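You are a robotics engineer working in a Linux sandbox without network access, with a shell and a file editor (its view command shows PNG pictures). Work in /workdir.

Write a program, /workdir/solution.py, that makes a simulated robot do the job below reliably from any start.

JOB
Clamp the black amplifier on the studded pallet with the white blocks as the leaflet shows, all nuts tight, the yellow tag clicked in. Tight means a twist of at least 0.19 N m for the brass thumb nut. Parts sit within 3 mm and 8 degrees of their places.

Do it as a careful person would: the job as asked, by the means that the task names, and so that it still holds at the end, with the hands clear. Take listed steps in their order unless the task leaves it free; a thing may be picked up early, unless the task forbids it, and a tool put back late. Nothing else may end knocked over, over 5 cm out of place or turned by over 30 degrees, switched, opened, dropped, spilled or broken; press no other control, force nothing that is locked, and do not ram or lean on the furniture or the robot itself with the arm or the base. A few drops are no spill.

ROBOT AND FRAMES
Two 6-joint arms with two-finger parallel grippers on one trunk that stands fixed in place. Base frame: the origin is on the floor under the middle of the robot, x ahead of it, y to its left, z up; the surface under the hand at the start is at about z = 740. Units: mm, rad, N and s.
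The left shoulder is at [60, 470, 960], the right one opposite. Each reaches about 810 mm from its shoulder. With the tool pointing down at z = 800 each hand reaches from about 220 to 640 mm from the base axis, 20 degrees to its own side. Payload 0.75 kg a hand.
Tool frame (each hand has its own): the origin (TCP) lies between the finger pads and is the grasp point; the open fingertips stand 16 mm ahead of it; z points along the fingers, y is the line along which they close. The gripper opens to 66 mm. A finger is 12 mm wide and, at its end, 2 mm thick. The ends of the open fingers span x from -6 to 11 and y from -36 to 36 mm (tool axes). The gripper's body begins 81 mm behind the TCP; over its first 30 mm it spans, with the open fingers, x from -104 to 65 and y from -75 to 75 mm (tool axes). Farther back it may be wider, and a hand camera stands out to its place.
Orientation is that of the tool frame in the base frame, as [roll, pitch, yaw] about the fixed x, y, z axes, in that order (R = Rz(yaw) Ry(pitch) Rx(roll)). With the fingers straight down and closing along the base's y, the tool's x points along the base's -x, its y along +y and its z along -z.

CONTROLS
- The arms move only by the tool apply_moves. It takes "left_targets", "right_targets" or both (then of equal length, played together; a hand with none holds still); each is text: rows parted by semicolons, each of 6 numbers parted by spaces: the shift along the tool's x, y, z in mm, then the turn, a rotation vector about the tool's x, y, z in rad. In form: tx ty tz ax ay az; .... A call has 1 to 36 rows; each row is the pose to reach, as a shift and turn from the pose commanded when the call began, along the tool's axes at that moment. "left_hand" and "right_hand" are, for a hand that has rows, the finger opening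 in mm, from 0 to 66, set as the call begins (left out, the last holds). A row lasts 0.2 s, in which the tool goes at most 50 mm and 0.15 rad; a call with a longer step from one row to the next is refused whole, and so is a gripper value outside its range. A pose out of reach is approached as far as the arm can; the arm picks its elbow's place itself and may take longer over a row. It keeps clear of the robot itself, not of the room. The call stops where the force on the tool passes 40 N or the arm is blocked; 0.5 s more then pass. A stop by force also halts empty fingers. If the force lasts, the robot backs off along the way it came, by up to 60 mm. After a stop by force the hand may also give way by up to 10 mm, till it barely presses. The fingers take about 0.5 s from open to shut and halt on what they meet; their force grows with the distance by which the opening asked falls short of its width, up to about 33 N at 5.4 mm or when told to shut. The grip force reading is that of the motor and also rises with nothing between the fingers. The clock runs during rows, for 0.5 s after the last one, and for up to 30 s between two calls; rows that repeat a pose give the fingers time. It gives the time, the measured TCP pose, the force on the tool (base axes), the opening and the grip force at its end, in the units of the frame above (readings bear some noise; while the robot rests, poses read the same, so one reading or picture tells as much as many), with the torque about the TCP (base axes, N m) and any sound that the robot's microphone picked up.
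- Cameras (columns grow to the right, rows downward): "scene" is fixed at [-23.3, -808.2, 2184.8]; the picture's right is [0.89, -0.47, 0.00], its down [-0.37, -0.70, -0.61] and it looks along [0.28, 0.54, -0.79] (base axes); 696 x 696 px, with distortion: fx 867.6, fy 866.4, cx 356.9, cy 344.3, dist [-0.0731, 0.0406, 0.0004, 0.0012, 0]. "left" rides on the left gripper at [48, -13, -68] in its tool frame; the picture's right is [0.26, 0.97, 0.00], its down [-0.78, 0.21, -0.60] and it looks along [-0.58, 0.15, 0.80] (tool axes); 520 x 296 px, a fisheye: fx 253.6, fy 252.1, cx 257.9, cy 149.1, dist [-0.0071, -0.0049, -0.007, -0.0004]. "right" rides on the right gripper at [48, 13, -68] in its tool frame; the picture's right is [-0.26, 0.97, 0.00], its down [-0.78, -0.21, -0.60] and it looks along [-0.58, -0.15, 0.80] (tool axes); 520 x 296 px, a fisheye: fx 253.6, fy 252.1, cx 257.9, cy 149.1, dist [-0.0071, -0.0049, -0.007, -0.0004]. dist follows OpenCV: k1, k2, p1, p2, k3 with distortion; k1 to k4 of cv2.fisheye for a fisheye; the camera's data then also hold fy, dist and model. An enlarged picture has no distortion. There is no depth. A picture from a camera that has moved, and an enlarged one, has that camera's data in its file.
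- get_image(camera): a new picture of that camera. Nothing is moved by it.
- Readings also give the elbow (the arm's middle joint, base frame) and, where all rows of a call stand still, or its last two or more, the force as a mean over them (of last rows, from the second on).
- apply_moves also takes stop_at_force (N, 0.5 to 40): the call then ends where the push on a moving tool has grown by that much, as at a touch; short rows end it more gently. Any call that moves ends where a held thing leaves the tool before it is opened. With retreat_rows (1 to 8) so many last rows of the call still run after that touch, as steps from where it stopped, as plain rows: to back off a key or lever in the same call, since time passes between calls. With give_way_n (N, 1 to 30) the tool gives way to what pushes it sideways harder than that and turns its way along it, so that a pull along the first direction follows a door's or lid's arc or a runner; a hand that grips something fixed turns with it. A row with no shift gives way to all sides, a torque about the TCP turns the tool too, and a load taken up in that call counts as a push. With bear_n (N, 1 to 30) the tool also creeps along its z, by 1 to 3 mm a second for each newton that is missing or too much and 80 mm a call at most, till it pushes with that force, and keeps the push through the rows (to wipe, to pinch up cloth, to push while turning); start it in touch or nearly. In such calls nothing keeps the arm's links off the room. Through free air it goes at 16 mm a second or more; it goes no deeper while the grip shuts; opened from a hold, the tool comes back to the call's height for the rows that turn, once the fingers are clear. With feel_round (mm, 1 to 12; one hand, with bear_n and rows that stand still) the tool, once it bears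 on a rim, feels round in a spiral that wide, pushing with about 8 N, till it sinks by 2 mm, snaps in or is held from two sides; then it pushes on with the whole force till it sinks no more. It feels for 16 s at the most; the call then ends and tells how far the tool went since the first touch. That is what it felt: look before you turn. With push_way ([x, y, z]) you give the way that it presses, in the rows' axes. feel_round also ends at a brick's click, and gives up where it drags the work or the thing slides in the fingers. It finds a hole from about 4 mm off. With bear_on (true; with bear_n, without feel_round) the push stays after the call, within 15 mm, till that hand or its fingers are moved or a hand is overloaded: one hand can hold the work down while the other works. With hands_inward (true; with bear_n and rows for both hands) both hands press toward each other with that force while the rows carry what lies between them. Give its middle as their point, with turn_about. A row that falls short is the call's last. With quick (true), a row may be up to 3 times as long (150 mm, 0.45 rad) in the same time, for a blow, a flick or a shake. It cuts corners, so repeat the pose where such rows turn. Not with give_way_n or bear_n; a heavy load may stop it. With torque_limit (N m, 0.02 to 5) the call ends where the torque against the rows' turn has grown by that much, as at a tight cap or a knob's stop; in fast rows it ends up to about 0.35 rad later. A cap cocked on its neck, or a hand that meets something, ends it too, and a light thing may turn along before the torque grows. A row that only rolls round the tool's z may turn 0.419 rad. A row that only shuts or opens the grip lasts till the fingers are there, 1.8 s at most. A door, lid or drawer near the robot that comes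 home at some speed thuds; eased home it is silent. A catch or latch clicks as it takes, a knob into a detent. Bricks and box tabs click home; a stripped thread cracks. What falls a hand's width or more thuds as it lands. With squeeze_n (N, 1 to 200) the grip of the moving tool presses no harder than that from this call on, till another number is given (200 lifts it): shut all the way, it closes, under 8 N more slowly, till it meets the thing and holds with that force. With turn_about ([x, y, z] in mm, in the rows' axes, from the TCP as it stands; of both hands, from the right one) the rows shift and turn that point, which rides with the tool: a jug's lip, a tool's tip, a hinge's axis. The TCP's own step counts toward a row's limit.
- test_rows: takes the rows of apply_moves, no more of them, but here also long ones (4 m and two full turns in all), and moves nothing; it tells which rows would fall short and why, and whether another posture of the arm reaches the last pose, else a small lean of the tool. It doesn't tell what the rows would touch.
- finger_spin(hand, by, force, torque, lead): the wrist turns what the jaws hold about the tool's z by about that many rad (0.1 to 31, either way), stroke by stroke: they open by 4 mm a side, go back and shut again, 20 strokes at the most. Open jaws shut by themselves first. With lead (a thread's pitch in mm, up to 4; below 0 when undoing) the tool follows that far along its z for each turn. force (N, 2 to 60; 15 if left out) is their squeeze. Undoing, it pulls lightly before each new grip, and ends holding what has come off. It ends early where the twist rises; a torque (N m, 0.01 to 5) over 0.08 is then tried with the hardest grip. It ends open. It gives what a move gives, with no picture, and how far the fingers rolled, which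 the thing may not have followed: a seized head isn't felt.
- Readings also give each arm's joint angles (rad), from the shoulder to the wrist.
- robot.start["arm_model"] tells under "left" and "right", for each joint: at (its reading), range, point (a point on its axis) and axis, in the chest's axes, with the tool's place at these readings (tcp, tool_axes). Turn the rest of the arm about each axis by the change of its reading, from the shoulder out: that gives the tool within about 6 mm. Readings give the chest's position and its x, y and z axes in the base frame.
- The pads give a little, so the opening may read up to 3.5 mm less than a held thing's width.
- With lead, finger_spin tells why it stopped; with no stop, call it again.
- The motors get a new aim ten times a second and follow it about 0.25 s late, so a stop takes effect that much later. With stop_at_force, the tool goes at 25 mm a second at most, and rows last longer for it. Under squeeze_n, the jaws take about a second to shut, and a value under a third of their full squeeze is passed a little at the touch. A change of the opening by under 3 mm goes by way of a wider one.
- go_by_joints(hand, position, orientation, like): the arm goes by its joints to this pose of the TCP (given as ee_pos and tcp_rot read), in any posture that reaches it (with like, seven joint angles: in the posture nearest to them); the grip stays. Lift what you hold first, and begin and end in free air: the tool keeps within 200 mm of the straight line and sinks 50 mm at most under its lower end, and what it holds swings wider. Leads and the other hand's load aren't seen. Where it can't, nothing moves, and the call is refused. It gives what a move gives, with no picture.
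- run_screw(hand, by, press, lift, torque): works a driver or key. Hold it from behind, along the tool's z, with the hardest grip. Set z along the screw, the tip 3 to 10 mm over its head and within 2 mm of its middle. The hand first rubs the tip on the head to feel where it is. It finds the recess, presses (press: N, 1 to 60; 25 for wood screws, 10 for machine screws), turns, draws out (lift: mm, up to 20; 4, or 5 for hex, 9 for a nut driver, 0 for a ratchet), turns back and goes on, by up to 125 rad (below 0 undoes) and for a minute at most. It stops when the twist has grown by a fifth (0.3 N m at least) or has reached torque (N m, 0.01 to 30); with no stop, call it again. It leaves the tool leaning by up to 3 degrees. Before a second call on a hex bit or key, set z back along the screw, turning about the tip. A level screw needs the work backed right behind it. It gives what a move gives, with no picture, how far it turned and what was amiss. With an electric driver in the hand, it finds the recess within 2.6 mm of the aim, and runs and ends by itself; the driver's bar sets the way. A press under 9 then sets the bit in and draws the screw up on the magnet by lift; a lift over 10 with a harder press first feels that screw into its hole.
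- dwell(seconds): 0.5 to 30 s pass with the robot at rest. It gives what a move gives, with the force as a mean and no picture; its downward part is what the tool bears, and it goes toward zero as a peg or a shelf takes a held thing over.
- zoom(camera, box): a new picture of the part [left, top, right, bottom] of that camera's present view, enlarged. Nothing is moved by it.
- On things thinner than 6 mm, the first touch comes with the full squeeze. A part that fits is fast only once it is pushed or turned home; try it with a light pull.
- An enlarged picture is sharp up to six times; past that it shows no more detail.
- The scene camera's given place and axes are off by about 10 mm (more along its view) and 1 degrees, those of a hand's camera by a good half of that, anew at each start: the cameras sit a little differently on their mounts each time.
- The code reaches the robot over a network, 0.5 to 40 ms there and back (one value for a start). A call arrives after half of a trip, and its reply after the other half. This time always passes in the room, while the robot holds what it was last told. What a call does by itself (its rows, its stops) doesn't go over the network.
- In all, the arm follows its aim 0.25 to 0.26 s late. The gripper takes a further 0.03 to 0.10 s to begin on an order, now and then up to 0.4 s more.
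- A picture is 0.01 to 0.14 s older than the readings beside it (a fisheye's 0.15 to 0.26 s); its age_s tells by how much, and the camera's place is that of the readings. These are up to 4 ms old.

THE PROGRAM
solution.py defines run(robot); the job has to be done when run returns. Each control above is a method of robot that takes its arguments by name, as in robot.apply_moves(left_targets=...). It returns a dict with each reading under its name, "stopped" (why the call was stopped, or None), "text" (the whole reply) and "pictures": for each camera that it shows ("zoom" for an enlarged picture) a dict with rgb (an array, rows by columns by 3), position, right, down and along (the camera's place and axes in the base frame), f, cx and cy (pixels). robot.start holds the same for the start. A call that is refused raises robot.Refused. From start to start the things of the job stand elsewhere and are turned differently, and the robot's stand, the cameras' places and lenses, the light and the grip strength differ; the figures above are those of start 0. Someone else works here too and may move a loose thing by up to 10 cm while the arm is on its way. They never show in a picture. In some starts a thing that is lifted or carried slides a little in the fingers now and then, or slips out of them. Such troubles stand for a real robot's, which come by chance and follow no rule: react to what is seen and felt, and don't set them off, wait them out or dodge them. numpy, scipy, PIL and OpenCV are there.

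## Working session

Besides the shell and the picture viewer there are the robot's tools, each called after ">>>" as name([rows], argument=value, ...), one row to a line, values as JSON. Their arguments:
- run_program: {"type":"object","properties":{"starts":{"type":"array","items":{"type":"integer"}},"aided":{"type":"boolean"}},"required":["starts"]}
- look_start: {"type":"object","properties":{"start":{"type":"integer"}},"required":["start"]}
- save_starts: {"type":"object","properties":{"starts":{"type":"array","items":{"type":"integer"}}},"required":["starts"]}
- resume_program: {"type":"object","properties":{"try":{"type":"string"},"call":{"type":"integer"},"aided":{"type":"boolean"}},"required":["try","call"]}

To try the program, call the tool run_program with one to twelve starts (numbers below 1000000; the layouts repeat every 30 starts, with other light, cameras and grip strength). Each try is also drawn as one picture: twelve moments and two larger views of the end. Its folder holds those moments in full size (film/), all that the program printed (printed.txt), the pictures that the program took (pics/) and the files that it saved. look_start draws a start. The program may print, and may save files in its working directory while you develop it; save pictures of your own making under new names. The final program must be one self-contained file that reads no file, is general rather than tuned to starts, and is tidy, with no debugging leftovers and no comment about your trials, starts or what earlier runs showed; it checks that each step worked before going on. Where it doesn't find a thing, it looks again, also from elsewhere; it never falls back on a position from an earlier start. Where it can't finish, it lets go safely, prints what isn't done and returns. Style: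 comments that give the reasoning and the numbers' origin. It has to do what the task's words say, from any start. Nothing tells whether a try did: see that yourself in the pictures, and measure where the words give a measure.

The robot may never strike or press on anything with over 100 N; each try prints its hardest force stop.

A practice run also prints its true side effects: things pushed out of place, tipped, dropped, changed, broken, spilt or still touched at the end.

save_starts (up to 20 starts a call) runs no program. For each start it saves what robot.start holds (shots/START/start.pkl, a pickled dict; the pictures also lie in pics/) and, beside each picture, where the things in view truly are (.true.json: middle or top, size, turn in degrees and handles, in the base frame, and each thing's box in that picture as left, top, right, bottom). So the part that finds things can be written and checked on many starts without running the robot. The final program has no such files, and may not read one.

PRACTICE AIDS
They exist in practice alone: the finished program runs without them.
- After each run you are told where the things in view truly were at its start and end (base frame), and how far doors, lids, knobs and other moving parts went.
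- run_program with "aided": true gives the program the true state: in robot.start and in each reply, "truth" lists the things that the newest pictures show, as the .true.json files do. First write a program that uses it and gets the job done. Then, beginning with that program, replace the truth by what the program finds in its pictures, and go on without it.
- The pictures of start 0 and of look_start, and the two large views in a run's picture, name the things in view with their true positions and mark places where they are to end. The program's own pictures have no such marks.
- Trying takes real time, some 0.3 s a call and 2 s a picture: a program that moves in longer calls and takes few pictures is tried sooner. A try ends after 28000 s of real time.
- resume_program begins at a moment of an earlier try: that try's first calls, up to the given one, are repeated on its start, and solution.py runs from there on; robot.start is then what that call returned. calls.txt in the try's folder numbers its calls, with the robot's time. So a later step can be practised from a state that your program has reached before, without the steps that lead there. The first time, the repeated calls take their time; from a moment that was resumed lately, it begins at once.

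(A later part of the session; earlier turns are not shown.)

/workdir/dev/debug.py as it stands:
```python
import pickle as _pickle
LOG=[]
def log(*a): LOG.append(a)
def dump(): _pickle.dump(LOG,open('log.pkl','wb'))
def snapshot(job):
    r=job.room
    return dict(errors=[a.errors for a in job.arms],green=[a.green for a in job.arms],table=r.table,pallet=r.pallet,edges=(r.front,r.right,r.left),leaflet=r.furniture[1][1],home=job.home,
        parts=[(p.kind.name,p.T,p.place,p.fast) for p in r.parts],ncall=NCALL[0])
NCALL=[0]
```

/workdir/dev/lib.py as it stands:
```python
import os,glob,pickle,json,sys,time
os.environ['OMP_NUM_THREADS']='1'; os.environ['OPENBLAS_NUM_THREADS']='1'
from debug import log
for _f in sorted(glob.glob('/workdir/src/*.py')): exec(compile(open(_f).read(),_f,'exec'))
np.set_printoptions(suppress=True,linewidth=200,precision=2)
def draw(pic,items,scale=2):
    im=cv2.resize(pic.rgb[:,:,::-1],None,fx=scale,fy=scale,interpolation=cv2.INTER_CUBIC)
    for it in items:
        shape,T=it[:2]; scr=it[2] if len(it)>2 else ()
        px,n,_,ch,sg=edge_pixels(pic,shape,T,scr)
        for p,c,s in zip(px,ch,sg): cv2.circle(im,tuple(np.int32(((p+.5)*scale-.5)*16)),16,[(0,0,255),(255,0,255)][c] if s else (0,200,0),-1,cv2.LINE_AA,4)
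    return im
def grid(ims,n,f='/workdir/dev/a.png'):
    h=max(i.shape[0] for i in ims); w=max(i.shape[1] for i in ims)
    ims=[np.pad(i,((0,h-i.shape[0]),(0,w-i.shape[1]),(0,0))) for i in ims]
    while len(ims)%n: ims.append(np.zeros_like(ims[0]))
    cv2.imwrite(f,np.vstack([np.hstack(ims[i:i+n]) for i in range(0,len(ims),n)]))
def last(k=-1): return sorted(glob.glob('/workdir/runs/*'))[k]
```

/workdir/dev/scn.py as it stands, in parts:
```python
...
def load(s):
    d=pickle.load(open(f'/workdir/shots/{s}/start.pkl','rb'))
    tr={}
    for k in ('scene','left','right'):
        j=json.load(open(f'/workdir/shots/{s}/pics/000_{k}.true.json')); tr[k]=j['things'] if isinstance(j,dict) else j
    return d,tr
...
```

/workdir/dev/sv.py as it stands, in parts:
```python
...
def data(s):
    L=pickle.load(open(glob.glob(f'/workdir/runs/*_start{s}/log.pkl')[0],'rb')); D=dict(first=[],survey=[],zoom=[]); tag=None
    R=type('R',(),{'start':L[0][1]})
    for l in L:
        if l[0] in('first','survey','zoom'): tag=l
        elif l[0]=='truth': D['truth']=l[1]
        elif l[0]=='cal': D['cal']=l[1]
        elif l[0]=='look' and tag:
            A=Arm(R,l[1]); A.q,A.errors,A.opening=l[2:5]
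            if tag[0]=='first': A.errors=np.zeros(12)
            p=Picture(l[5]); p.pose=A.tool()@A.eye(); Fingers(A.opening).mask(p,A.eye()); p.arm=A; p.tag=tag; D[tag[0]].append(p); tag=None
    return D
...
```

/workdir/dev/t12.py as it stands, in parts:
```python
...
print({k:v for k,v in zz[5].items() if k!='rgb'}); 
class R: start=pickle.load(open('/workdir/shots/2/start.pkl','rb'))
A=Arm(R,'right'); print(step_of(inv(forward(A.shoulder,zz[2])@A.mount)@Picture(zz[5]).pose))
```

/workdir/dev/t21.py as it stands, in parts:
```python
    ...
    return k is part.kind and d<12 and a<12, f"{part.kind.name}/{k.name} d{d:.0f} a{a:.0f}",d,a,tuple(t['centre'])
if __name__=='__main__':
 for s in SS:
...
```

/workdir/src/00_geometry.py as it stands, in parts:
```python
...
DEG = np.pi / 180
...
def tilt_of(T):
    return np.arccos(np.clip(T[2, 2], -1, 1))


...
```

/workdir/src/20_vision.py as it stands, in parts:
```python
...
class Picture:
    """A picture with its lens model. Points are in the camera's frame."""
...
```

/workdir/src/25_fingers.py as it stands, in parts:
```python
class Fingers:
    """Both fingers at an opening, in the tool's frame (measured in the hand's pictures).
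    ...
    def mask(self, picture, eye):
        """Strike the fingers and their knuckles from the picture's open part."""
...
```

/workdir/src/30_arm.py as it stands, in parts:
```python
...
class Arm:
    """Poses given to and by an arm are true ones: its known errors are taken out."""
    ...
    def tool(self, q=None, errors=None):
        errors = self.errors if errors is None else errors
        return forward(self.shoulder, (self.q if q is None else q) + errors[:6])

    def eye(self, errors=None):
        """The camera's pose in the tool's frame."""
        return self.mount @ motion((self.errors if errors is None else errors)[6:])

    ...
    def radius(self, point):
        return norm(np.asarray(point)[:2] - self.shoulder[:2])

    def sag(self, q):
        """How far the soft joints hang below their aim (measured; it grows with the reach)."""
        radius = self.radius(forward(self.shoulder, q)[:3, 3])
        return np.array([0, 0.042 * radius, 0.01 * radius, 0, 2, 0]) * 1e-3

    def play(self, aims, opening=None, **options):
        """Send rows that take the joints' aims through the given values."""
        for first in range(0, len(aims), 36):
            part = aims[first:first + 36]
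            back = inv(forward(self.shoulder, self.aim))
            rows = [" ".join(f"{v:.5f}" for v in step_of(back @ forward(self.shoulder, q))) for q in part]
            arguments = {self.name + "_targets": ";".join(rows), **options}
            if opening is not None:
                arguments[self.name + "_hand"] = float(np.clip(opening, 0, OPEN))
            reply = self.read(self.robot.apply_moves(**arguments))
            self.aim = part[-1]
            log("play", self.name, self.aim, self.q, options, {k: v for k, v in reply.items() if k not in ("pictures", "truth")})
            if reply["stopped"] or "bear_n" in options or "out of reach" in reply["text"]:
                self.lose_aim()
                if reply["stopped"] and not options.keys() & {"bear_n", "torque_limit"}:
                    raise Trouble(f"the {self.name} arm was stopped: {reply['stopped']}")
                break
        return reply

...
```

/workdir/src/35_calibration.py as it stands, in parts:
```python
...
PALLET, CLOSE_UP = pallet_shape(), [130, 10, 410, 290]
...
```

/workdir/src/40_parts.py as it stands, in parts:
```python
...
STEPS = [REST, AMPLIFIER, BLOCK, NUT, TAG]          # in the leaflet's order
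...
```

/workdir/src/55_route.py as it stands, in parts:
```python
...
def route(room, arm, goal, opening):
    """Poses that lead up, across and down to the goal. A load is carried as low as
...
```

>>> run_program(starts=[33,32], aided=true)

```text
start 33: the program crashed; ended at 399 s after 195 calls; force stops 0; side effects: amp box is still touched; picture: runs/019_start33/film.png
truly, at the start (base frame, mm): studded pallet middle [360.0, -116.0, 762.0], turned -90.0 degrees; blue rest middle [309.0, 214.0, 749.0], turned 138.0 degrees; blue rest middle [303.0, 105.0, 749.0], turned -133.0 degrees; black amplifier middle [449.0, 144.0, 754.0], turned -170.0 degrees; white clamp block middle [488.0, -316.0, 749.0], turned 122.0 degrees; white clamp block middle [423.0, -363.0, 749.0], turned -137.0 degrees; white clamp block middle [569.0, -333.0, 749.0], turned 156.0 degrees; white clamp block middle [477.0, -443.0, 749.0], turned 160.0 degrees; brass thumb nut middle [320.0, -353.0, 754.0], turned -149.0 degrees; brass thumb nut middle [269.0, -327.0, 754.0], turned -96.0 degrees; brass thumb nut middle [578.0, -230.0, 754.0], turned 57.0 degrees; brass thumb nut middle [546.0, -134.0, 754.0], turned -128.0 degrees; yellow code tag middle [610.0, -132.0, 748.0], turned 7.0 degrees; box of nitrile gloves middle [621.0, -670.0, 1064.0], turned -90.0 degrees
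truly, at the end (base frame, mm): studded pallet middle [360.0, -116.0, 762.0], turned -90.0 degrees; blue rest middle [360.0, -177.0, 761.0], turned -90.0 degrees; blue rest middle [360.0, -41.0, 761.0], turned 90.0 degrees; black amplifier middle [360.0, -104.0, 794.0], turned -90.0 degrees; white clamp block middle [488.0, -316.0, 749.0], turned 122.0 degrees; white clamp block middle [423.0, -363.0, 749.0], turned -137.0 degrees; white clamp block middle [569.0, -333.0, 749.0], turned 156.0 degrees; white clamp block middle [477.0, -443.0, 749.0], turned 160.0 degrees; brass thumb nut middle [320.0, -353.0, 754.0], turned -149.0 degrees; brass thumb nut middle [269.0, -327.0, 754.0], turned -96.0 degrees; brass thumb nut middle [578.0, -230.0, 754.0], turned 57.0 degrees; brass thumb nut middle [546.0, -134.0, 754.0], turned -128.0 degrees; yellow code tag middle [610.0, -132.0, 748.0], turned 7.0 degrees; leaflet middle [761.0, -92.0, 873.0], turned -91.0 degrees
Trouble: the amplifier doesn't go into its place
Traceback (most recent call last):
  File "solution.py", line 1845, in run
    if not self.step():
           ~~~~~~~~~^^
  File "solution.py", line 1820, in step
    self.carry(room.loose(kind), [room.pallet @ place for place in room.free_places(kind)], True)
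    ~~~~~~~~~~^^^^^^^^^^^^^^^^^^^^^^^^^^^^^^^^^^^^^^^^^^^^^^^^^^^^^^^^^^^^^^^^^^^^^^^^^^^^^^^^^^^
  File "solution.py", line 1802, in carry
    self.hands.fit(move.arm, move.target, move.opening[1])
    ~~~~~~~~~~~~~~^^^^^^^^^^^^^^^^^^^^^^^^^^^^^^^^^^^^^^^^
  File "solution.py", line 1607, in fit
    raise Trouble(f"the {kind.name} doesn't go into its place")
<run_path>.Trouble: the amplifier doesn't go into its place

During handling of the above exception, another exception occurred:

Traceback (most recent call last):
  File "solution.py", line 1880, in run
    try: _run(_Counting(robot))
         ~~~~^^^^^^^^^^^^^^^^^^
  File "solution.py", line 1859, in run
    Job(robot).run()
    ~~~~~~~~~~~~~~^^
  File "solution.py", line 1851, in run
    self.recover()
    ~~~~~~~~~~~~^^
  File "solution.py", line 1834, in recover
    raise Trouble("holding")
<run_path>.Trouble: holding

start 32: the program crashed; ended at 648 s after 307 calls; force stops 0; side effects: amp nut1 is still touched; picture: runs/019_start32/film.png
truly, at the start (base frame, mm): studded pallet middle [397.0, -7.0, 762.0], turned -90.0 degrees; blue rest middle [292.0, 278.0, 749.0], turned 146.0 degrees; blue rest middle [317.0, 181.0, 749.0], turned 101.0 degrees; black amplifier middle [466.0, 308.0, 754.0], turned 42.0 degrees; white clamp block middle [453.0, -276.0, 749.0], turned 169.0 degrees; white clamp block middle [346.0, -223.0, 749.0], turned 97.0 degrees; white clamp block middle [583.0, -273.0, 749.0], turned -134.0 degrees; white clamp block middle [292.0, -251.0, 749.0], turned -12.0 degrees; brass thumb nut middle [403.0, -338.0, 754.0], turned 143.0 degrees; brass thumb nut middle [525.0, -195.0, 754.0], turned -129.0 degrees; brass thumb nut middle [661.0, -261.0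, 754.0], turned -133.0 degrees; brass thumb nut middle [464.0, -204.0, 754.0], turned 133.0 degrees; yellow code tag middle [578.0, 117.0, 748.0], turned 179.0 degrees
truly, at the end (base frame, mm): studded pallet middle [400.0, -6.0, 762.0], turned -91.0 degrees; blue rest middle [399.0, -68.0, 761.0], turned -91.0 degrees; blue rest middle [401.0, 69.0, 761.0], turned 89.0 degrees; black amplifier middle [400.0, 0.0, 775.0], turned -91.0 degrees; white clamp block middle [445.0, 41.0, 761.0], turned 90.0 degrees; white clamp block middle [443.0, -42.0, 761.0], turned 90.0 degrees; white clamp block middle [357.0, 43.0, 761.0], turned -91.0 degrees; white clamp block middle [356.0, -40.0, 761.0], turned -90.0 degrees; brass thumb nut middle [403.0, -338.0, 754.0], turned 143.0 degrees; brass thumb nut middle [347.0, -42.0, 809.0], turned -100.0 degrees; brass thumb nut middle [661.0, -261.0, 754.0], turned -133.0 degrees; brass thumb nut middle [464.0, -204.0, 754.0], turned 133.0 degrees; yellow code tag middle [578.0, 117.0, 748.0], turned 179.0 degrees; leaflet middle [772.0, 47.0, 873.0], turned -89.0 degrees
Trouble: the thumb nut doesn't go into its place
Traceback (most recent call last):
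  File "solution.py", line 1845, in run
    if not self.step():
           ~~~~~~~~~^^
  File "solution.py", line 1820, in step
    self.carry(room.loose(kind), [room.pallet @ place for place in room.free_places(kind)], True)
    ~~~~~~~~~~^^^^^^^^^^^^^^^^^^^^^^^^^^^^^^^^^^^^^^^^^^^^^^^^^^^^^^^^^^^^^^^^^^^^^^^^^^^^^^^^^^^
  File "solution.py", line 1802, in carry
    self.hands.fit(move.arm, move.target, move.opening[1])
    ~~~~~~~~~~~~~~^^^^^^^^^^^^^^^^^^^^^^^^^^^^^^^^^^^^^^^^
  File "solution.py", line 1607, in fit
    raise Trouble(f"the {kind.name} doesn't go into its place")
<run_path>.Trouble: the thumb nut doesn't go into its place

During handling of the above exception, another exception occurred:

Traceback (most recent call last):
  File "solution.py", line 1880, in run
    try: _run(_Counting(robot))
         ~~~~^^^^^^^^^^^^^^^^^^
  File "solution.py", line 1859, in run
    Job(robot).run()
    ~~~~~~~~~~~~~~^^
  File "solution.py", line 1851, in run
    self.recover()
    ~~~~~~~~~~~~^^
  File "solution.py", line 1834, in recover
    raise Trouble("holding")
<run_path>.Trouble: holding
```

```bash
cd /workdir/dev; cat > an.py <<'E'
from lib import *
import sys
def getlog(r):
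    d=sorted(glob.glob(f'/workdir/runs/*{r}'))[-1]; return pickle.load(open(d+'/log.pkl','rb')),d
def f1(v): return np.round(np.asarray(v,float),1).tolist()
def st6(v): return f1(np.asarray(v)/[1,1,1,DEG,DEG,DEG])
def report(r,frm=0,to=10**9,fits=True):
    L,d=getlog(r); nl=-1; step=-1; line=''
    for l in L:
        k=l[0]
        if k=='look': nl+=1
        if k=='step': step+=1
        if not frm<=step<=to and k not in('cal',): continue
        if k=='cal': print('cal',f1(l[1][24:27]),round(l[2]),l[3])
        elif k=='step': line+=f"\n#{step} t={max(l[1],l[2]):.0f} call {l[3]['ncall']} parts {len(l[3]['parts'])} "
        elif k=='move': line+=f"{l[1]} {l[2]} {f1(l[3][:2,3])}->{f1(l[5][:2,3])} lean {180-tilt_of(l[3]@l[4])/DEG:.0f} {'last' if l[6] else 'wait'} "
        elif k=='look' and fits: line+=f" [{nl}]"
        elif k=='fit' and fits: line+=f" {(l[1] or ['pal'])[0].split()[-1][:3]}{l[3]/max(l[4],1):.2f}"
        elif k=='route' and (l[2]<0 or l[3]>3): line+=f" route({l[2]:.0f},{l[3]})"
        elif k=='lower': line+=f"\n     {l[2]} h={l[3]:.1f} {st6(l[4])}"
        elif k=='fitted': line+=f"\n     fitted {st6(l[2])} {l[3]:.2f}"
        elif k=='stroke': line+=f"\n     stroke h={l[1]:.1f} {l[2]} M={l[3]} q={l[4]:.2f} w={l[5]} {str(l[6] or '')[:30]}"
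        elif k=='wrench': line+=f" ({l[1]},{l[2]*1000:.0f},{l[3]:.3f})"
        elif k=='forget': line+=f" FORGET {l[1]}"
        elif k=='trouble': line+=f"\n  !! {l[1]}"
        elif k=='note': line+=f" <{l[1:]}>"
        elif k=='play':
            t=[x for x in l[5]['text'].split('\n') if not x.startswith(('left_','right_','chest','clock'))]
            if t and not (l[4].keys()&{'torque_limit'}): line+=' {'+' | '.join(t)[:200]+'}'
    print(line)
SHP={k.name:k.shape for k in STEPS}
def looks(r):
    L,d=getlog(r); out=[]; R=type('R',(),{'start':pickle.load(open('/workdir/shots/2/start.pkl','rb'))})
    for l in L:
        if l[0]=='look': out.append([l,[]])
        if l[0]=='fit': out[-1][1].append(l)
    def get(i):
        l,f=out[i]; A=Arm(R,l[1]); A.q,A.errors,A.opening=l[2:5]; p=Picture(l[5],l[6]); p.pose=A.tool()@A.eye(); Fingers(A.opening).mask(p,A.eye()); p.arm=A; p.fits=f; p.truth=l[7]; return p
    return get
def over(p,scale=1.5,all=False):
    best={}
    for i,f in enumerate(p.fits):
        k=(f[1] or ['pal'])[0]; key=i if all else (k,*(f[5][:3,3]//25))
        if key not in best or f[3]/max(f[4],1)>best[key][0]: best[key]=(f[3]/max(f[4],1),SHP.get(k,PALLET),f[2])
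    return draw(p,[b[1:] for b in best.values()],scale)
if __name__=='__main__':
    a=sys.argv
    if a[1]=='pic':
        g=looks(a[2]); grid([over(g(int(i)),1.5 if g(int(i)).lens else .85) for i in a[3:]],2 if len(a)<8 else 3)
    else: report(a[1],*[int(x) for x in a[2:]])
E
python an.py 33; python an.py 32
```

```text
cal [353.1, -111.4, 751.4] 88 22

#0 t=224 call 98 parts 12 blue rest left [300.2, 103.0]->[353.6, -43.4] lean 0 last  {right joints allow a turn about the tool's z of: [2.967, -2.967]} {left joints allow a turn about the tool's z of: [3.316, -2.793]} [47] res1.00 res0.95 amp0.86 {left joints allow a turn about the tool's z of: [3.316, -2.793]} [48] res0.97 res0.98 amp0.97 {left joints allow a turn about the tool's z of: [3.316, -2.793]} {left joints allow a turn about the tool's z of: [3.316, -2.793]} {left joints allow a turn about the tool's z of: [3.316, -2.793]} {left joints allow a turn about the tool's z of: [3.316, -2.793]} {left joints allow a turn about the tool's z of: [3.316, -2.793]} {left joints allow a turn about the tool's z of: [3.316, -2.793]} {left joints allow a turn about the tool's z of: [0.873, -5.061]} {left joints allow a turn about the tool's z of: [0.873, -5.061]} [49] res0.87 pal0.99 {left joints allow a turn about the tool's z of: [0.873, -5.061]} [50] res0.87 pal0.99 {left joints allow a turn about the tool's z of: [0.873, -5.061]} {left joints allow a turn about the tool's z of: [0.873, -5.061]} {left joints allow a turn about the tool's z of: [0.873, -5.061]} {left joints allow a turn about the tool's z of: [0.873, -5.061]} {left joints allow a turn about the tool's z of: [0.873, -5.061]} {left joints allow a turn about the tool's z of: [0.873, -5.061]}
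     entry h=0.2 [0.4, -0.1, -0.2, -0.0, 0.1, 0.1] {left joints allow a turn about the tool's z of: [0.873, -5.061]}
     home h=-0.1 [-0.0, 0.6, 0.1, 0.1, 0.1, 0.1] {left joints allow a turn about the tool's z of: [0.873, -5.061]} {left joints allow a turn about the tool's z of: [0.873, -5.061]} {left joints allow a turn about the tool's z of: [0.873, -5.061]} {left joints allow a turn about the tool's z of: [0.873, -5.061]} [51] pal1.00 res0.96
     fitted [-0.5, 0.2, -1.1, -0.6, -0.2, -0.0] 0.96
#1 t=271 call 126 parts 12 blue rest left [305.4, 213.1]->[263.8, -2.6] lean 0 wait  {left joints allow a turn about the tool's z of: [3.665, -2.269]} {left joints allow a turn about the tool's z of: [4.712, -1.396]} [52] res0.96 amp0.85 {left joints allow a turn about the tool's z of: [4.712, -1.396]} [53] res0.96 amp0.98 {left joints allow a turn about the tool's z of: [4.712, -1.396]} {left joints allow a turn about the tool's z of: [4.712, -1.396]} {left joints allow a turn about the tool's z of: [4.712, -1.396]} {left joints allow a turn about the tool's z of: [2.618, -3.316]} {left joints allow a turn about the tool's z of: [2.618, -3.316]} [54] res0.91 {left joints allow a turn about the tool's z of: [2.618, -3.316]} {left joints allow a turn about the tool's z of: [2.618, -3.316]} {left joints allow a turn about the tool's z of: [2.618, -3.316]} {left joints allow a turn about the tool's z of: [2.618, -3.316]} {left joints allow a turn about the tool's z of: [2.618, -3.316]} {left joints allow a turn about the tool's z of: [2.618, -3.316]} {left joints allow a turn about the tool's z of: [2.618, -3.316]} {left joints allow a turn about the tool's z of: [2.618, -3.316]} [55] res0.96
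#2 t=311 call 146 parts 12 blue rest right [265.7, -3.2]->[352.6, -179.2] lean 0 last  {left joints allow a turn about the tool's z of: [2.967, -2.967]} {right joints allow a turn about the tool's z of: [3.491, -2.618]} [56] res0.96 {right joints allow a turn about the tool's z of: [3.491, -2.618]} {right joints allow a turn about the tool's z of: [3.491, -2.618]} [57] res0.92 {right joints allow a turn about the tool's z of: [3.491, -2.618]} {right joints allow a turn about the tool's z of: [3.491, -2.618]} {right joints allow a turn about the tool's z of: [3.491, -2.618]} {right joints allow a turn about the tool's z of: [3.491, -2.618]} {right joints allow a turn about the tool's z of: [3.491, -2.618]} {right joints allow a turn about the tool's z of: [3.316, -2.618]} {right joints allow a turn about the tool's z of: [2.269, -3.84]} [58] res0.80 pal0.99 {right joints allow a turn about the tool's z of: [2.269, -3.84]} {right joints allow a turn about the tool's z of: [2.269, -3.84]} {right joints allow a turn about the tool's z of: [2.269, -3.84]} {right joints allow a turn about the tool's z of: [2.269, -3.84]} {right joints allow a turn about the tool's z of: [2.269, -3.84]} {right joints allow a turn about the tool's z of: [2.269, -3.84]}
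     entry h=2.5 [-0.5, -0.2, -2.5, -0.2, 0.5, 0.1] {right joints allow a turn about the tool's z of: [2.269, -3.84]}
     home h=-1.2 [-0.6, -0.2, 1.2, -0.2, 0.6, 0.0] {right joints allow a turn about the tool's z of: [2.269, -3.84]} {right joints allow a turn about the tool's z of: [2.269, -3.84]} {right joints allow a turn about the tool's z of: [2.269, -3.84]} {right joints allow a turn about the tool's z of: [2.269, -3.84]} [59] pal0.97 res0.88
     fitted [0.4, 0.7, -2.9, -0.4, -0.2, 0.0] 0.88
#3 t=356 call 172 parts 12 amplifier left [445.5, 140.1]->[352.6, -111.1] lean 22 last  {right joints allow a turn about the tool's z of: [2.967, -2.967]} {left joints allow a turn about the tool's z of: [0.524, -5.411]} {left joints allow a turn about the tool's z of: [0.524, -5.411]} [60] amp0.92 {left joints allow a turn about the tool's z of: [0.524, -5.411]} {left joints allow a turn about the tool's z of: [0.524, -5.411]} {left joints allow a turn about the tool's z of: [0.524, -5.411]} [61] amp0.99 {left joints allow a turn about the tool's z of: [0.524, -5.411]} {left joints allow a turn about the tool's z of: [0.524, -5.411]} {left joints allow a turn about the tool's z of: [0.524, -5.411]} {left joints allow a turn about the tool's z of: [0.524, -5.411]} {left joints allow a turn about the tool's z of: [0.524, -5.411]} {left joints allow a turn about the tool's z of: [0.524, -5.411]} {left joints allow a turn about the tool's z of: [2.443, -3.491]} [62] amp0.89 pal1.00 {left joints allow a turn about the tool's z of: [2.443, -3.491]} [63] amp0.90 pal1.00 {left joints allow a turn about the tool's z of: [2.443, -3.491]} [64] amp0.89 pal1.00 {left joints allow a turn about the tool's z of: [2.443, -3.491]} [65] amp0.89 pal1.00 {left joints allow a turn about the tool's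 z of: [2.443, -3.491]}
  !! the amplifier doesn't go into its place
cal [396.4, -0.6, 752.3] 56 22

#0 t=220 call 95 parts 12 blue rest left [319.3, 181.9]->[396.6, 67.4] lean 0 last  {right joints allow a turn about the tool's z of: [2.967, -2.967]} {left joints allow a turn about the tool's z of: [4.014, -1.92]} [46] res0.92 res0.97 {left joints allow a turn about the tool's z of: [4.014, -1.92]} [47] res0.98 res0.96 {left joints allow a turn about the tool's z of: [4.014, -1.92]} {left joints allow a turn about the tool's z of: [4.014, -1.92]} {left joints allow a turn about the tool's z of: [4.014, -1.92]} {left joints allow a turn about the tool's z of: [4.014, -1.92]} {left joints allow a turn about the tool's z of: [3.84, -2.094]} [48] res0.82 pal1.00 {left joints allow a turn about the tool's z of: [3.84, -2.094]} {left joints allow a turn about the tool's z of: [3.84, -2.094]} {left joints allow a turn about the tool's z of: [3.84, -2.094]}
     entry h=2.3 [-0.5, 0.9, -2.3, 0.3, 0.1, 0.1] {left joints allow a turn about the tool's z of: [3.84, -2.094]}
     home h=-0.9 [-0.4, 0.7, 0.9, 0.3, 0.1, 0.1] {left joints allow a turn about the tool's z of: [3.84, -2.094]} {left joints allow a turn about the tool's z of: [3.84, -2.094]} {left joints allow a turn about the tool's z of: [3.84, -2.094]} {left joints allow a turn about the tool's z of: [3.84, -2.094]} [49] pal0.97 res0.97
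     fitted [-0.2, -0.5, -1.5, 0.2, 0.4, -0.2] 0.97
#1 t=256 call 115 parts 12 blue rest left [292.0, 277.8]->[395.7, -68.9] lean 15 last  {left joints allow a turn about the tool's z of: [2.967, -2.967]} [50] amp0.96 res0.98 {left joints allow a turn about the tool's z of: [2.967, -2.967]} [51] amp0.98 res0.84 {left joints allow a turn about the tool's z of: [2.967, -2.967]} {left joints allow a turn about the tool's z of: [2.967, -2.967]} {left joints allow a turn about the tool's z of: [2.967, -2.967]} {left joints allow a turn about the tool's z of: [2.967, -2.967]} {left joints allow a turn about the tool's z of: [5.411, -0.524]} {left joints allow a turn about the tool's z of: [5.585, -0.524]} [52] res0.94 pal0.98 {left joints allow a turn about the tool's z of: [5.411, -0.524]} {left joints allow a turn about the tool's z of: [5.411, -0.524]} {left joints allow a turn about the tool's z of: [5.411, -0.524]}
     entry h=7.3 [-1.2, 1.8, -7.3, 0.6, 0.3, -0.1] {left joints allow a turn about the tool's z of: [5.411, -0.524]}
     pressed h=3.3 [1.2, -0.8, -3.3, -0.3, 0.2, 0.3] {left joints allow a turn about the tool's z of: [5.411, -0.524]}
     home h=-1.4 [0.1, -0.5, 1.4, 0.0, 0.0, -0.1] {left joints allow a turn about the tool's z of: [5.411, -0.524]} {left joints allow a turn about the tool's z of: [5.411, -0.524]} {left joints allow a turn about the tool's z of: [5.411, -0.524]} {left joints allow a turn about the tool's z of: [5.411, -0.524]} [53] pal0.98 res0.96
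     fitted [0.5, 0.4, -1.2, -0.1, -0.3, 0.2] 0.96
#2 t=294 call 136 parts 12 amplifier left [467.5, 306.5]->[395.9, -0.5] lean 0 last  {left joints allow a turn about the tool's z of: [4.014, -1.92]} [54] amp0.78 {left joints allow a turn about the tool's z of: [4.014, -1.92]} [55] amp0.83 {left joints allow a turn about the tool's z of: [4.014, -1.92]} {left joints allow a turn about the tool's z of: [4.014, -1.92]} {left joints allow a turn about the tool's z of: [4.014, -1.92]} {left joints allow a turn about the tool's z of: [4.014, -1.92]} {left joints allow a turn about the tool's z of: [2.443, -3.665]} {left joints allow a turn about the tool's z of: [2.443, -3.665]} [56] amp0.84 pal1.00 {left joints allow a turn about the tool's z of: [2.443, -3.665]} {left joints allow a turn about the tool's z of: [2.443, -3.665]} {left joints allow a turn about the tool's z of: [2.443, -3.665]} {left joints allow a turn about the tool's z of: [2.443, -3.665]} {left joints allow a turn about the tool's z of: [2.443, -3.665]} {left joints allow a turn about the tool's z of: [2.443, -3.665]}
     entry h=5.9 [0.5, 0.3, -5.9, 0.0, 0.2, 0.1] {left joints allow a turn about the tool's z of: [2.443, -3.665]}
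     home h=1.3 [-0.1, 2.9, -1.3, 0.6, 0.2, 0.1] {left joints allow a turn about the tool's z of: [2.443, -3.665]} {left joints allow a turn about the tool's z of: [2.443, -3.665]} {left joints allow a turn about the tool's z of: [2.443, -3.665]} {left joints allow a turn about the tool's z of: [2.443, -3.665]} [57] pal0.86 amp0.74
     fitted [2.0, -0.0, -1.3, 0.1, 0.1, 0.5] 0.74
#3 t=334 call 159 parts 12 white block right [345.8, -223.3]->[440.0, -42.1] lean 0 last  {left joints allow a turn about the tool's z of: [2.967, -2.967]} {right joints allow a turn about the tool's z of: [2.443, -3.491]} [58] blo0.92 blo0.86 blo0.94 nut0.84 {right joints allow a turn about the tool's z of: [2.443, -3.665]} [59] nut0.00 nut0.00 blo1.00 blo0.99 blo0.94 nut0.82 {right joints allow a turn about the tool's z of: [2.443, -3.491]} {right joints allow a turn about the tool's z of: [2.443, -3.491]} {right joints allow a turn about the tool's z of: [2.443, -3.491]} {right joints allow a turn about the tool's z of: [2.094, -3.84]} [60] blo0.97 pal0.99 {right joints allow a turn about the tool's z of: [2.094, -3.84]} {right joints allow a turn about the tool's z of: [2.094, -3.84]}
     entry h=31.5 [-0.3, -1.5, -31.5, -0.5, 0.3, 0.2] {right joints allow a turn about the tool's z of: [2.094, -3.84]}
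     pressed h=32.3 [-0.3, -1.5, -32.3, -0.6, 0.4, 0.2] {right joints allow a turn about the tool's z of: [2.094, -3.84] | the right tool went since the first touch: [0.4, -1.7, -20.1] | stopped in row 3 (right hand): it sank and bears again, or is held fro}
     felt h=12.1 [-0.9, 0.5, -12.1, 0.3, -0.2, 0.4] {right joints allow a turn about the tool's z of: [2.094, -3.84]}
     home h=7.4 [-0.8, -1.2, -7.4, -0.2, 0.3, 0.3] {right joints allow a turn about the tool's z of: [2.269, -3.84] | the right tool went since the first touch: [0.0, 0.3, 0.7]} {right joints allow a turn about the tool's z of: [2.094, -3.84]}
     felt home h=-0.1 [-3.7, -2.3, 0.1, -0.7, 0.3, -0.1] {right joints allow a turn about the tool's z of: [2.094, -3.84]} {right joints allow a turn about the tool's z of: [2.094, -3.84]} {right joints allow a turn about the tool's z of: [2.094, -3.84]} {right joints allow a turn about the tool's z of: [2.094, -3.84]} [61] pal0.90 blo0.91
     fitted [-0.4, 0.2, 0.5, 0.4, -0.6, -0.5] 0.91
#4 t=397 call 181 parts 12 white block right [292.3, -251.5]->[354.1, -41.0] lean 8 last  {right joints allow a turn about the tool's z of: [3.84, -2.269]} {right joints allow a turn about the tool's z of: [3.84, -2.269]} [62] blo0.94 {right joints allow a turn about the tool's z of: [3.84, -2.269]} [63] blo0.95 {right joints allow a turn about the tool's z of: [3.84, -2.094]} {right joints allow a turn about the tool's z of: [3.84, -2.094]} {right joints allow a turn about the tool's z of: [3.84, -2.094]} {right joints allow a turn about the tool's z of: [3.84, -2.269]} {right joints allow a turn about the tool's z of: [1.92, -4.014]} {right joints allow a turn about the tool's z of: [1.92, -4.014]} [64] blo0.68 pal0.77 {right joints allow a turn about the tool's z of: [1.92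, -4.014]} {right joints allow a turn about the tool's z of: [1.92, -4.014]} {right joints allow a turn about the tool's z of: [1.92, -4.014]} {right joints allow a turn about the tool's z of: [1.92, -4.014]} {right joints allow a turn about the tool's z of: [1.92, -4.014]}
     entry h=25.1 [0.6, 1.4, -25.1, 0.3, -0.1, -0.2] {right joints allow a turn about the tool's z of: [1.92, -4.189]}
     home h=0.5 [0.2, 0.2, -0.5, 0.0, -0.0, -0.2] {right joints allow a turn about the tool's z of: [1.92, -4.189]} {right joints allow a turn about the tool's z of: [1.92, -4.014]} {right joints allow a turn about the tool's z of: [1.92, -4.014]} {right joints allow a turn about the tool's z of: [1.92, -4.014]} [65] pal0.87 blo0.91
     fitted [-0.7, -0.5, 0.7, 1.2, -0.2, 0.8] 0.91
#5 t=440 call 205 parts 12 white block right [583.8, -273.3]->[354.7, 42.4] lean 8 last  {right joints allow a turn about the tool's z of: [1.745, -4.189]} [66] blo0.96 nut0.00 nut0.00 nut0.00 nut0.00 {right joints allow a turn about the tool's z of: [1.745, -4.189]} {right joints allow a turn about the tool's z of: [1.745, -4.189]} [67] blo0.96 nut0.00 nut0.00 blo0.98 nut0.00 nut0.00 nut0.00 nut0.00 {right joints allow a turn about the tool's z of: [1.745, -4.189]} {right joints allow a turn about the tool's z of: [1.745, -4.189]} {right joints allow a turn about the tool's z of: [1.745, -4.189]} {right joints allow a turn about the tool's z of: [1.745, -4.189]} {right joints allow a turn about the tool's z of: [1.92, -4.189]} [68] blo0.75 pal0.90 {right joints allow a turn about the tool's z of: [1.92, -4.189]} {right joints allow a turn about the tool's z of: [1.92, -4.189]} {right joints allow a turn about the tool's z of: [1.92, -4.189]} {right joints allow a turn about the tool's z of: [1.92, -4.189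]} {right joints allow a turn about the tool's z of: [1.92, -4.189]} {right joints allow a turn about the tool's z of: [1.92, -4.189]}
     entry h=27.1 [0.1, -0.9, -27.1, -0.4, 0.1, -0.1] {right joints allow a turn about the tool's z of: [1.745, -4.189]}
     home h=12.6 [-0.9, -1.1, -12.6, -0.4, 0.4, -0.2] {right joints allow a turn about the tool's z of: [1.745, -4.189] | the right tool went since the first touch: [-1.5, -3.1, -11.3] | stopped in row 3 (right hand): it sank and bears again, or is held f} {right joints allow a turn about the tool's z of: [1.745, -4.189]}
     felt home h=6.5 [-0.1, -0.5, -6.5, -0.3, 0.2, -0.0] {right joints allow a turn about the tool's z of: [1.92, -4.189]} {right joints allow a turn about the tool's z of: [1.92, -4.189]} [69] blo0.85 pal0.88 {right joints allow a turn about the tool's z of: [1.745, -4.189]} {right joints allow a turn about the tool's z of: [1.745, -4.189]} {right joints allow a turn about the tool's z of: [1.745, -4.189]}
     entry h=25.4 [-0.1, 0.2, -25.4, -0.2, 0.1, -0.0] {right joints allow a turn about the tool's z of: [1.745, -4.189]}
     home h=0.9 [-0.2, -0.5, -0.9, -0.2, 0.0, -0.0] {right joints allow a turn about the tool's z of: [1.745, -4.189]} {right joints allow a turn about the tool's z of: [1.745, -4.189]} {right joints allow a turn about the tool's z of: [1.745, -4.189]} {right joints allow a turn about the tool's z of: [1.745, -4.189]} [70] pal0.96 blo0.95
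     fitted [-0.5, -0.1, 0.7, 1.1, -0.2, -0.3] 0.95
#6 t=497 call 238 parts 12 white block right [452.3, -275.8]->[308.5, 109.7] lean 15 wait  {right joints allow a turn about the tool's z of: [2.094, -4.014]} [71] nut0.76 blo0.97 nut0.83 {right joints allow a turn about the tool's z of: [2.094, -4.014]} [72] nut0.80 blo0.99 nut0.88 nut0.00 nut0.00 {right joints allow a turn about the tool's z of: [1.92, -4.014]} {right joints allow a turn about the tool's z of: [1.92, -4.014]} {right joints allow a turn about the tool's z of: [1.92, -4.014]} {right joints allow a turn about the tool's z of: [2.094, -4.014]} {right joints allow a turn about the tool's z of: [3.491, -2.443]} {right joints allow a turn about the tool's z of: [3.491, -2.443]} [73] blo0.76 {right joints allow a turn about the tool's z of: [3.491, -2.443]} {right joints allow a turn about the tool's z of: [3.491, -2.443]} {right joints allow a turn about the tool's z of: [3.491, -2.443]} {right joints allow a turn about the tool's z of: [3.491, -2.443]} {right joints allow a turn about the tool's z of: [3.491, -2.443]} {right joints allow a turn about the tool's z of: [3.491, -2.443]} [74] blo0.92
#7 t=532 call 256 parts 12 white block left [307.9, 109.5]->[442.0, 43.0] lean 0 last  {right joints allow a turn about the tool's z of: [2.967, -2.967]} {left joints allow a turn about the tool's z of: [0.873, -5.236]} {left joints allow a turn about the tool's z of: [0.873, -5.236]} [75] blo0.88 {left joints allow a turn about the tool's z of: [0.873, -5.236]} {left joints allow a turn about the tool's z of: [0.873, -5.236]} [76] blo0.96 {left joints allow a turn about the tool's z of: [0.873, -5.236]} {left joints allow a turn about the tool's z of: [0.873, -5.236]} {left joints allow a turn about the tool's z of: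 [0.873, -5.236]} {left joints allow a turn about the tool's z of: [0.873, -5.236]} {left joints allow a turn about the tool's z of: [3.491, -2.443]} {left joints allow a turn about the tool's z of: [3.84, -2.094]} [77] blo0.95 pal0.93 {left joints allow a turn about the tool's z of: [3.84, -2.094]} {left joints allow a turn about the tool's z of: [3.84, -2.094]} {left joints allow a turn about the tool's z of: [3.84, -2.094]} {left joints allow a turn about the tool's z of: [3.84, -2.094]} {left joints allow a turn about the tool's z of: [3.84, -2.094]} {left joints allow a turn about the tool's z of: [3.84, -2.094]}
     entry h=31.8 [-1.9, 0.6, -31.8, 0.3, 0.3, 0.0] {left joints allow a turn about the tool's z of: [3.84, -2.094]}
     pressed h=32.6 [-2.5, 1.2, -32.6, 0.6, 0.5, -0.0] {left joints allow a turn about the tool's z of: [3.84, -2.094] | the left tool went since the first touch: [-4.2, 3.7, -31.5] | stopped in row 3 (left hand): it sank and bears again, or is held from t}
     felt h=0.3 [2.8, -2.6, -0.3, 0.7, 1.1, -0.1] {left joints allow a turn about the tool's z of: [3.84, -2.269]}
     home h=6.5 [-0.4, -0.6, -6.5, 0.3, 0.1, -0.1] {left joints allow a turn about the tool's z of: [3.84, -2.094] | the left tool went since the first touch: [0.2, -0.2, 0.5]} {left joints allow a turn about the tool's z of: [3.84, -2.094]}
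     felt home h=-0.4 [-1.6, 2.4, 0.4, 0.8, 0.6, -0.2] {left joints allow a turn about the tool's z of: [3.84, -2.094]} {left joints allow a turn about the tool's z of: [3.84, -2.094]} {left joints allow a turn about the tool's z of: [3.84, -2.094]} {left joints allow a turn about the tool's z of: [3.84, -2.094]} [78] pal0.93 blo0.95
     fitted [-0.3, -0.3, -0.3, 0.3, 0.1, 0.8] 0.95
#8 t=611 call 286 parts 12 thumb nut right [525.8, -194.7]->[350.1, -41.5] lean 0 last  {left joints allow a turn about the tool's z of: [2.967, -2.967]} {right joints allow a turn about the tool's z of: [2.967, -2.967]} [79] nut0.00 nut0.00 nut0.77 {right joints allow a turn about the tool's z of: [2.967, -2.967]} [80] nut0.00 nut0.00 nut0.76 {right joints allow a turn about the tool's z of: [2.967, -2.967]} {right joints allow a turn about the tool's z of: [2.967, -2.967]} {right joints allow a turn about the tool's z of: [2.967, -2.967]} {right joints allow a turn about the tool's z of: [2.967, -2.967]} {right joints allow a turn about the tool's z of: [2.967, -2.967]} {right joints allow a turn about the tool's z of: [2.967, -2.967]} {right joints allow a turn about the tool's z of: [2.967, -2.967]} [81] nut0.75 pal0.99 {right joints allow a turn about the tool's z of: [2.967, -2.967]} [82] nut0.75 pal0.98 {right joints allow a turn about the tool's z of: [2.967, -2.967]} [83] nut0.76 pal0.99 {right joints allow a turn about the tool's z of: [2.967, -2.967]} [84] nut0.74 pal0.99 {right joints allow a turn about the tool's z of: [2.967, -2.967]}
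  !! the thumb nut doesn't go into its place
```

```bash
cd /workdir/dev; sed -i "s/if not x.startswith(('left_','right_','chest','clock'))\]/if not x.startswith(('left_','right_','chest','clock')) and 'joints allow' not in x]/" an.py; cat > t23.py <<'E'
from an import *
for r in ('33','32'):
  L,d=getlog(r); R=type('R',(),{'start':pickle.load(open('/workdir/shots/2/start.pkl','rb'))})
  for name in ('left','right'):
    A=Arm(R,name); pq=None; E=[]; ok=True
    for l in L:
        if l[0]=='move': kind=l[1]
        if l[0]=='play' and l[1]==name:
            aim,q,opt,rep=l[2:6]
            if 'bear_n' in opt: 
                ok=False
                if r=='32': print([x for x in rep['text'].split('\n') if not x.startswith(('left_','right_','chest','clock')) and 'joints allow' not in x])
            if pq is not None and ok and abs(rep[name+'_wrist_force'][2])<30: E.append((q-pq,aim+A.sag(q)-q,rep[name+'_gripper_width']>52 and rep[name+'_grasp_force']>15,A.radius(A.tool(q)[:3,3])))
            pq=q
    dq=np.array([e[0] for e in E]); e=np.array([e[1] for e in E])*1e3; amp=np.array([e[2] for e in E])
    print(r,name,len(E))
    for j in range(6):
        o=f'  q{j} '
        for s in (1,-1):
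            for lo,hi in ((1e-3,.02),(.02,9)):
                m=(s*dq[:,j]>lo)&(s*dq[:,j]<hi)&~amp; v=e[m,j]
                if len(v)>2: o+=f'{s:+d} {"small" if lo<.01 else "big"} n{len(v)} {np.median(v):5.1f}±{1.5*np.median(abs(v-np.median(v))):.1f} | '
        if amp.any(): o+='amp '+str(f1(e[amp,j][1:9]*1))
        print(o)
E
python t23.py
```

```text
33 left 79
  q0 +1 small n8   2.6±1.4 | +1 big n14   3.7±4.8 | -1 small n12  -5.3±1.1 | -1 big n10  -5.1±2.3 | amp [-4.0, -5.8, -0.2, 1.3, 2.4, -0.9]
  q1 +1 small n15  11.3±2.3 | +1 big n17  10.6±3.4 | -1 small n5 -10.2±3.9 | -1 big n18  -8.1±10.4 | amp [-33.4, 10.4, 5.5, -14.3, -14.0, -13.5]
  q2 +1 small n9   1.3±5.3 | +1 big n17   2.5±4.4 | -1 small n14  -7.1±9.8 | -1 big n13 -12.9±14.2 | amp [-10.0, -4.2, -13.6, -7.8, -9.1, -7.4]
  q3 +1 small n17  -0.4±1.8 | +1 big n10   3.1±3.4 | -1 small n18  -2.1±3.6 | -1 big n5  -2.7±4.1 | amp [-1.4, -5.1, -0.7, -5.6, -6.7, -5.4]
  q4 +1 small n10   2.9±3.7 | +1 big n21   1.8±4.4 | -1 small n11   5.0±5.9 | -1 big n22   1.5±3.4 | amp [1.5, -5.1, -4.7, -8.9, -4.8, -6.8]
  q5 +1 small n9   0.1±3.1 | +1 big n16   5.1±4.7 | -1 small n8  -1.7±1.8 | -1 big n13  -6.2±6.8 | amp [-7.9, -0.9, -9.8, -5.8, -7.0, -8.7]
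33 right 46
  q0 +1 small n6   2.8±0.4 | +1 big n7   6.7±1.8 | -1 small n5  -4.1±1.3 | -1 big n15  -6.2±4.8 | 
  q1 +1 small n7  14.8±3.0 | +1 big n15  11.1±4.6 | -1 small n4  -9.6±0.7 | -1 big n16  -5.7±7.4 | 
  q2 +1 small n4  -2.0±2.5 | +1 big n14   3.1±3.3 | -1 small n8  -8.9±4.0 | -1 big n12 -13.6±4.4 | 
  q3 +1 small n10   0.9±2.3 | +1 big n6   4.3±4.5 | -1 small n11   3.2±2.7 | -1 big n10  -2.6±4.4 | 
  q4 +1 small n6   1.2±3.8 | +1 big n16   3.1±2.1 | -1 small n5   2.3±3.9 | -1 big n17   1.9±5.1 | 
  q5 +1 small n4  -6.7±4.8 | +1 big n12   7.7±4.3 | -1 small n7  -3.3±2.8 | -1 big n13  -5.4±5.2 | 
['the left tool went since the first touch: [-4.2, 3.7, -31.5]', 'stopped in row 3 (left hand): it sank and bears again, or is held from two sides; the commanded pose is now the measured one']
['the left tool went since the first touch: [0.2, -0.2, 0.5]']
32 left 93
  q0 +1 small n13   3.8±1.6 | +1 big n15   3.9±2.0 | -1 small n9  -5.6±2.3 | -1 big n10  -5.6±1.4 | amp [3.0, -4.2, -4.2, -6.3, -5.8, -5.8, -5.8, -5.8]
  q1 +1 small n14  11.4±4.2 | +1 big n30  10.0±3.2 | -1 big n23 -11.5±8.6 | amp [-23.5, 12.7, 12.7, 4.9, -14.3, -17.6, -20.8, -22.1]
  q2 +1 small n18   7.8±3.5 | +1 big n19   2.7±4.6 | -1 small n13  -6.4±7.6 | -1 big n21  -9.4±7.3 | amp [-9.6, -12.4, -14.4, -6.6, -7.3, -4.1, 6.6, 7.3]
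  q3 +1 small n19   1.5±2.3 | +1 big n11   2.6±1.7 | -1 small n21  -1.0±2.1 | -1 big n7  -1.9±2.0 | amp [-1.3, 0.8, 0.8, 3.0, 3.0, 3.0, 3.0, 3.0]
  q4 +1 small n11  -2.3±9.6 | +1 big n26   1.0±3.1 | -1 small n14  -1.0±2.9 | -1 big n27  -1.3±3.4 | amp [3.9, 9.9, 9.9, -1.2, 2.2, -6.8, -3.9, -4.9]
  q5 +1 small n11  -0.2±3.3 | +1 big n17   5.3±2.9 | -1 small n11  -1.3±2.8 | -1 big n15  -6.7±5.1 | amp [-1.6, 3.4, 3.4, -5.8, -3.8, -3.8, -3.8, -3.8]
['the right tool went since the first touch: [0.4, -1.7, -20.1]', 'stopped in row 3 (right hand): it sank and bears again, or is held from two sides; the commanded pose is now the measured one']
['the right tool went since the first touch: [0.0, 0.3, 0.7]']
['the right tool went since the first touch: [-1.5, -3.1, -11.3]', 'stopped in row 3 (right hand): it sank and bears again, or is held from two sides; the commanded pose is now the measured one']
32 right 31
  q0 +1 big n7   6.3±1.4 | -1 small n5  -4.8±1.9 | -1 big n10  -5.2±2.3 | 
  q1 +1 small n3  12.1±3.1 | +1 big n15  11.8±6.3 | -1 big n12  -8.1±8.3 | 
  q2 +1 small n4   2.4±5.6 | +1 big n11   2.0±3.4 | -1 big n13 -13.2±4.3 | 
  q3 +1 small n11   0.5±3.6 | +1 big n6   4.0±1.2 | -1 small n6   0.7±3.0 | -1 big n6  -2.3±3.2 | 
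  q4 +1 big n14   3.4±5.8 | -1 small n3  -1.2±4.0 | -1 big n13  -0.3±3.4 | 
  q5 +1 big n12   6.2±5.6 | -1 small n5  -4.9±3.0 | -1 big n10  -7.1±2.1 | 
```

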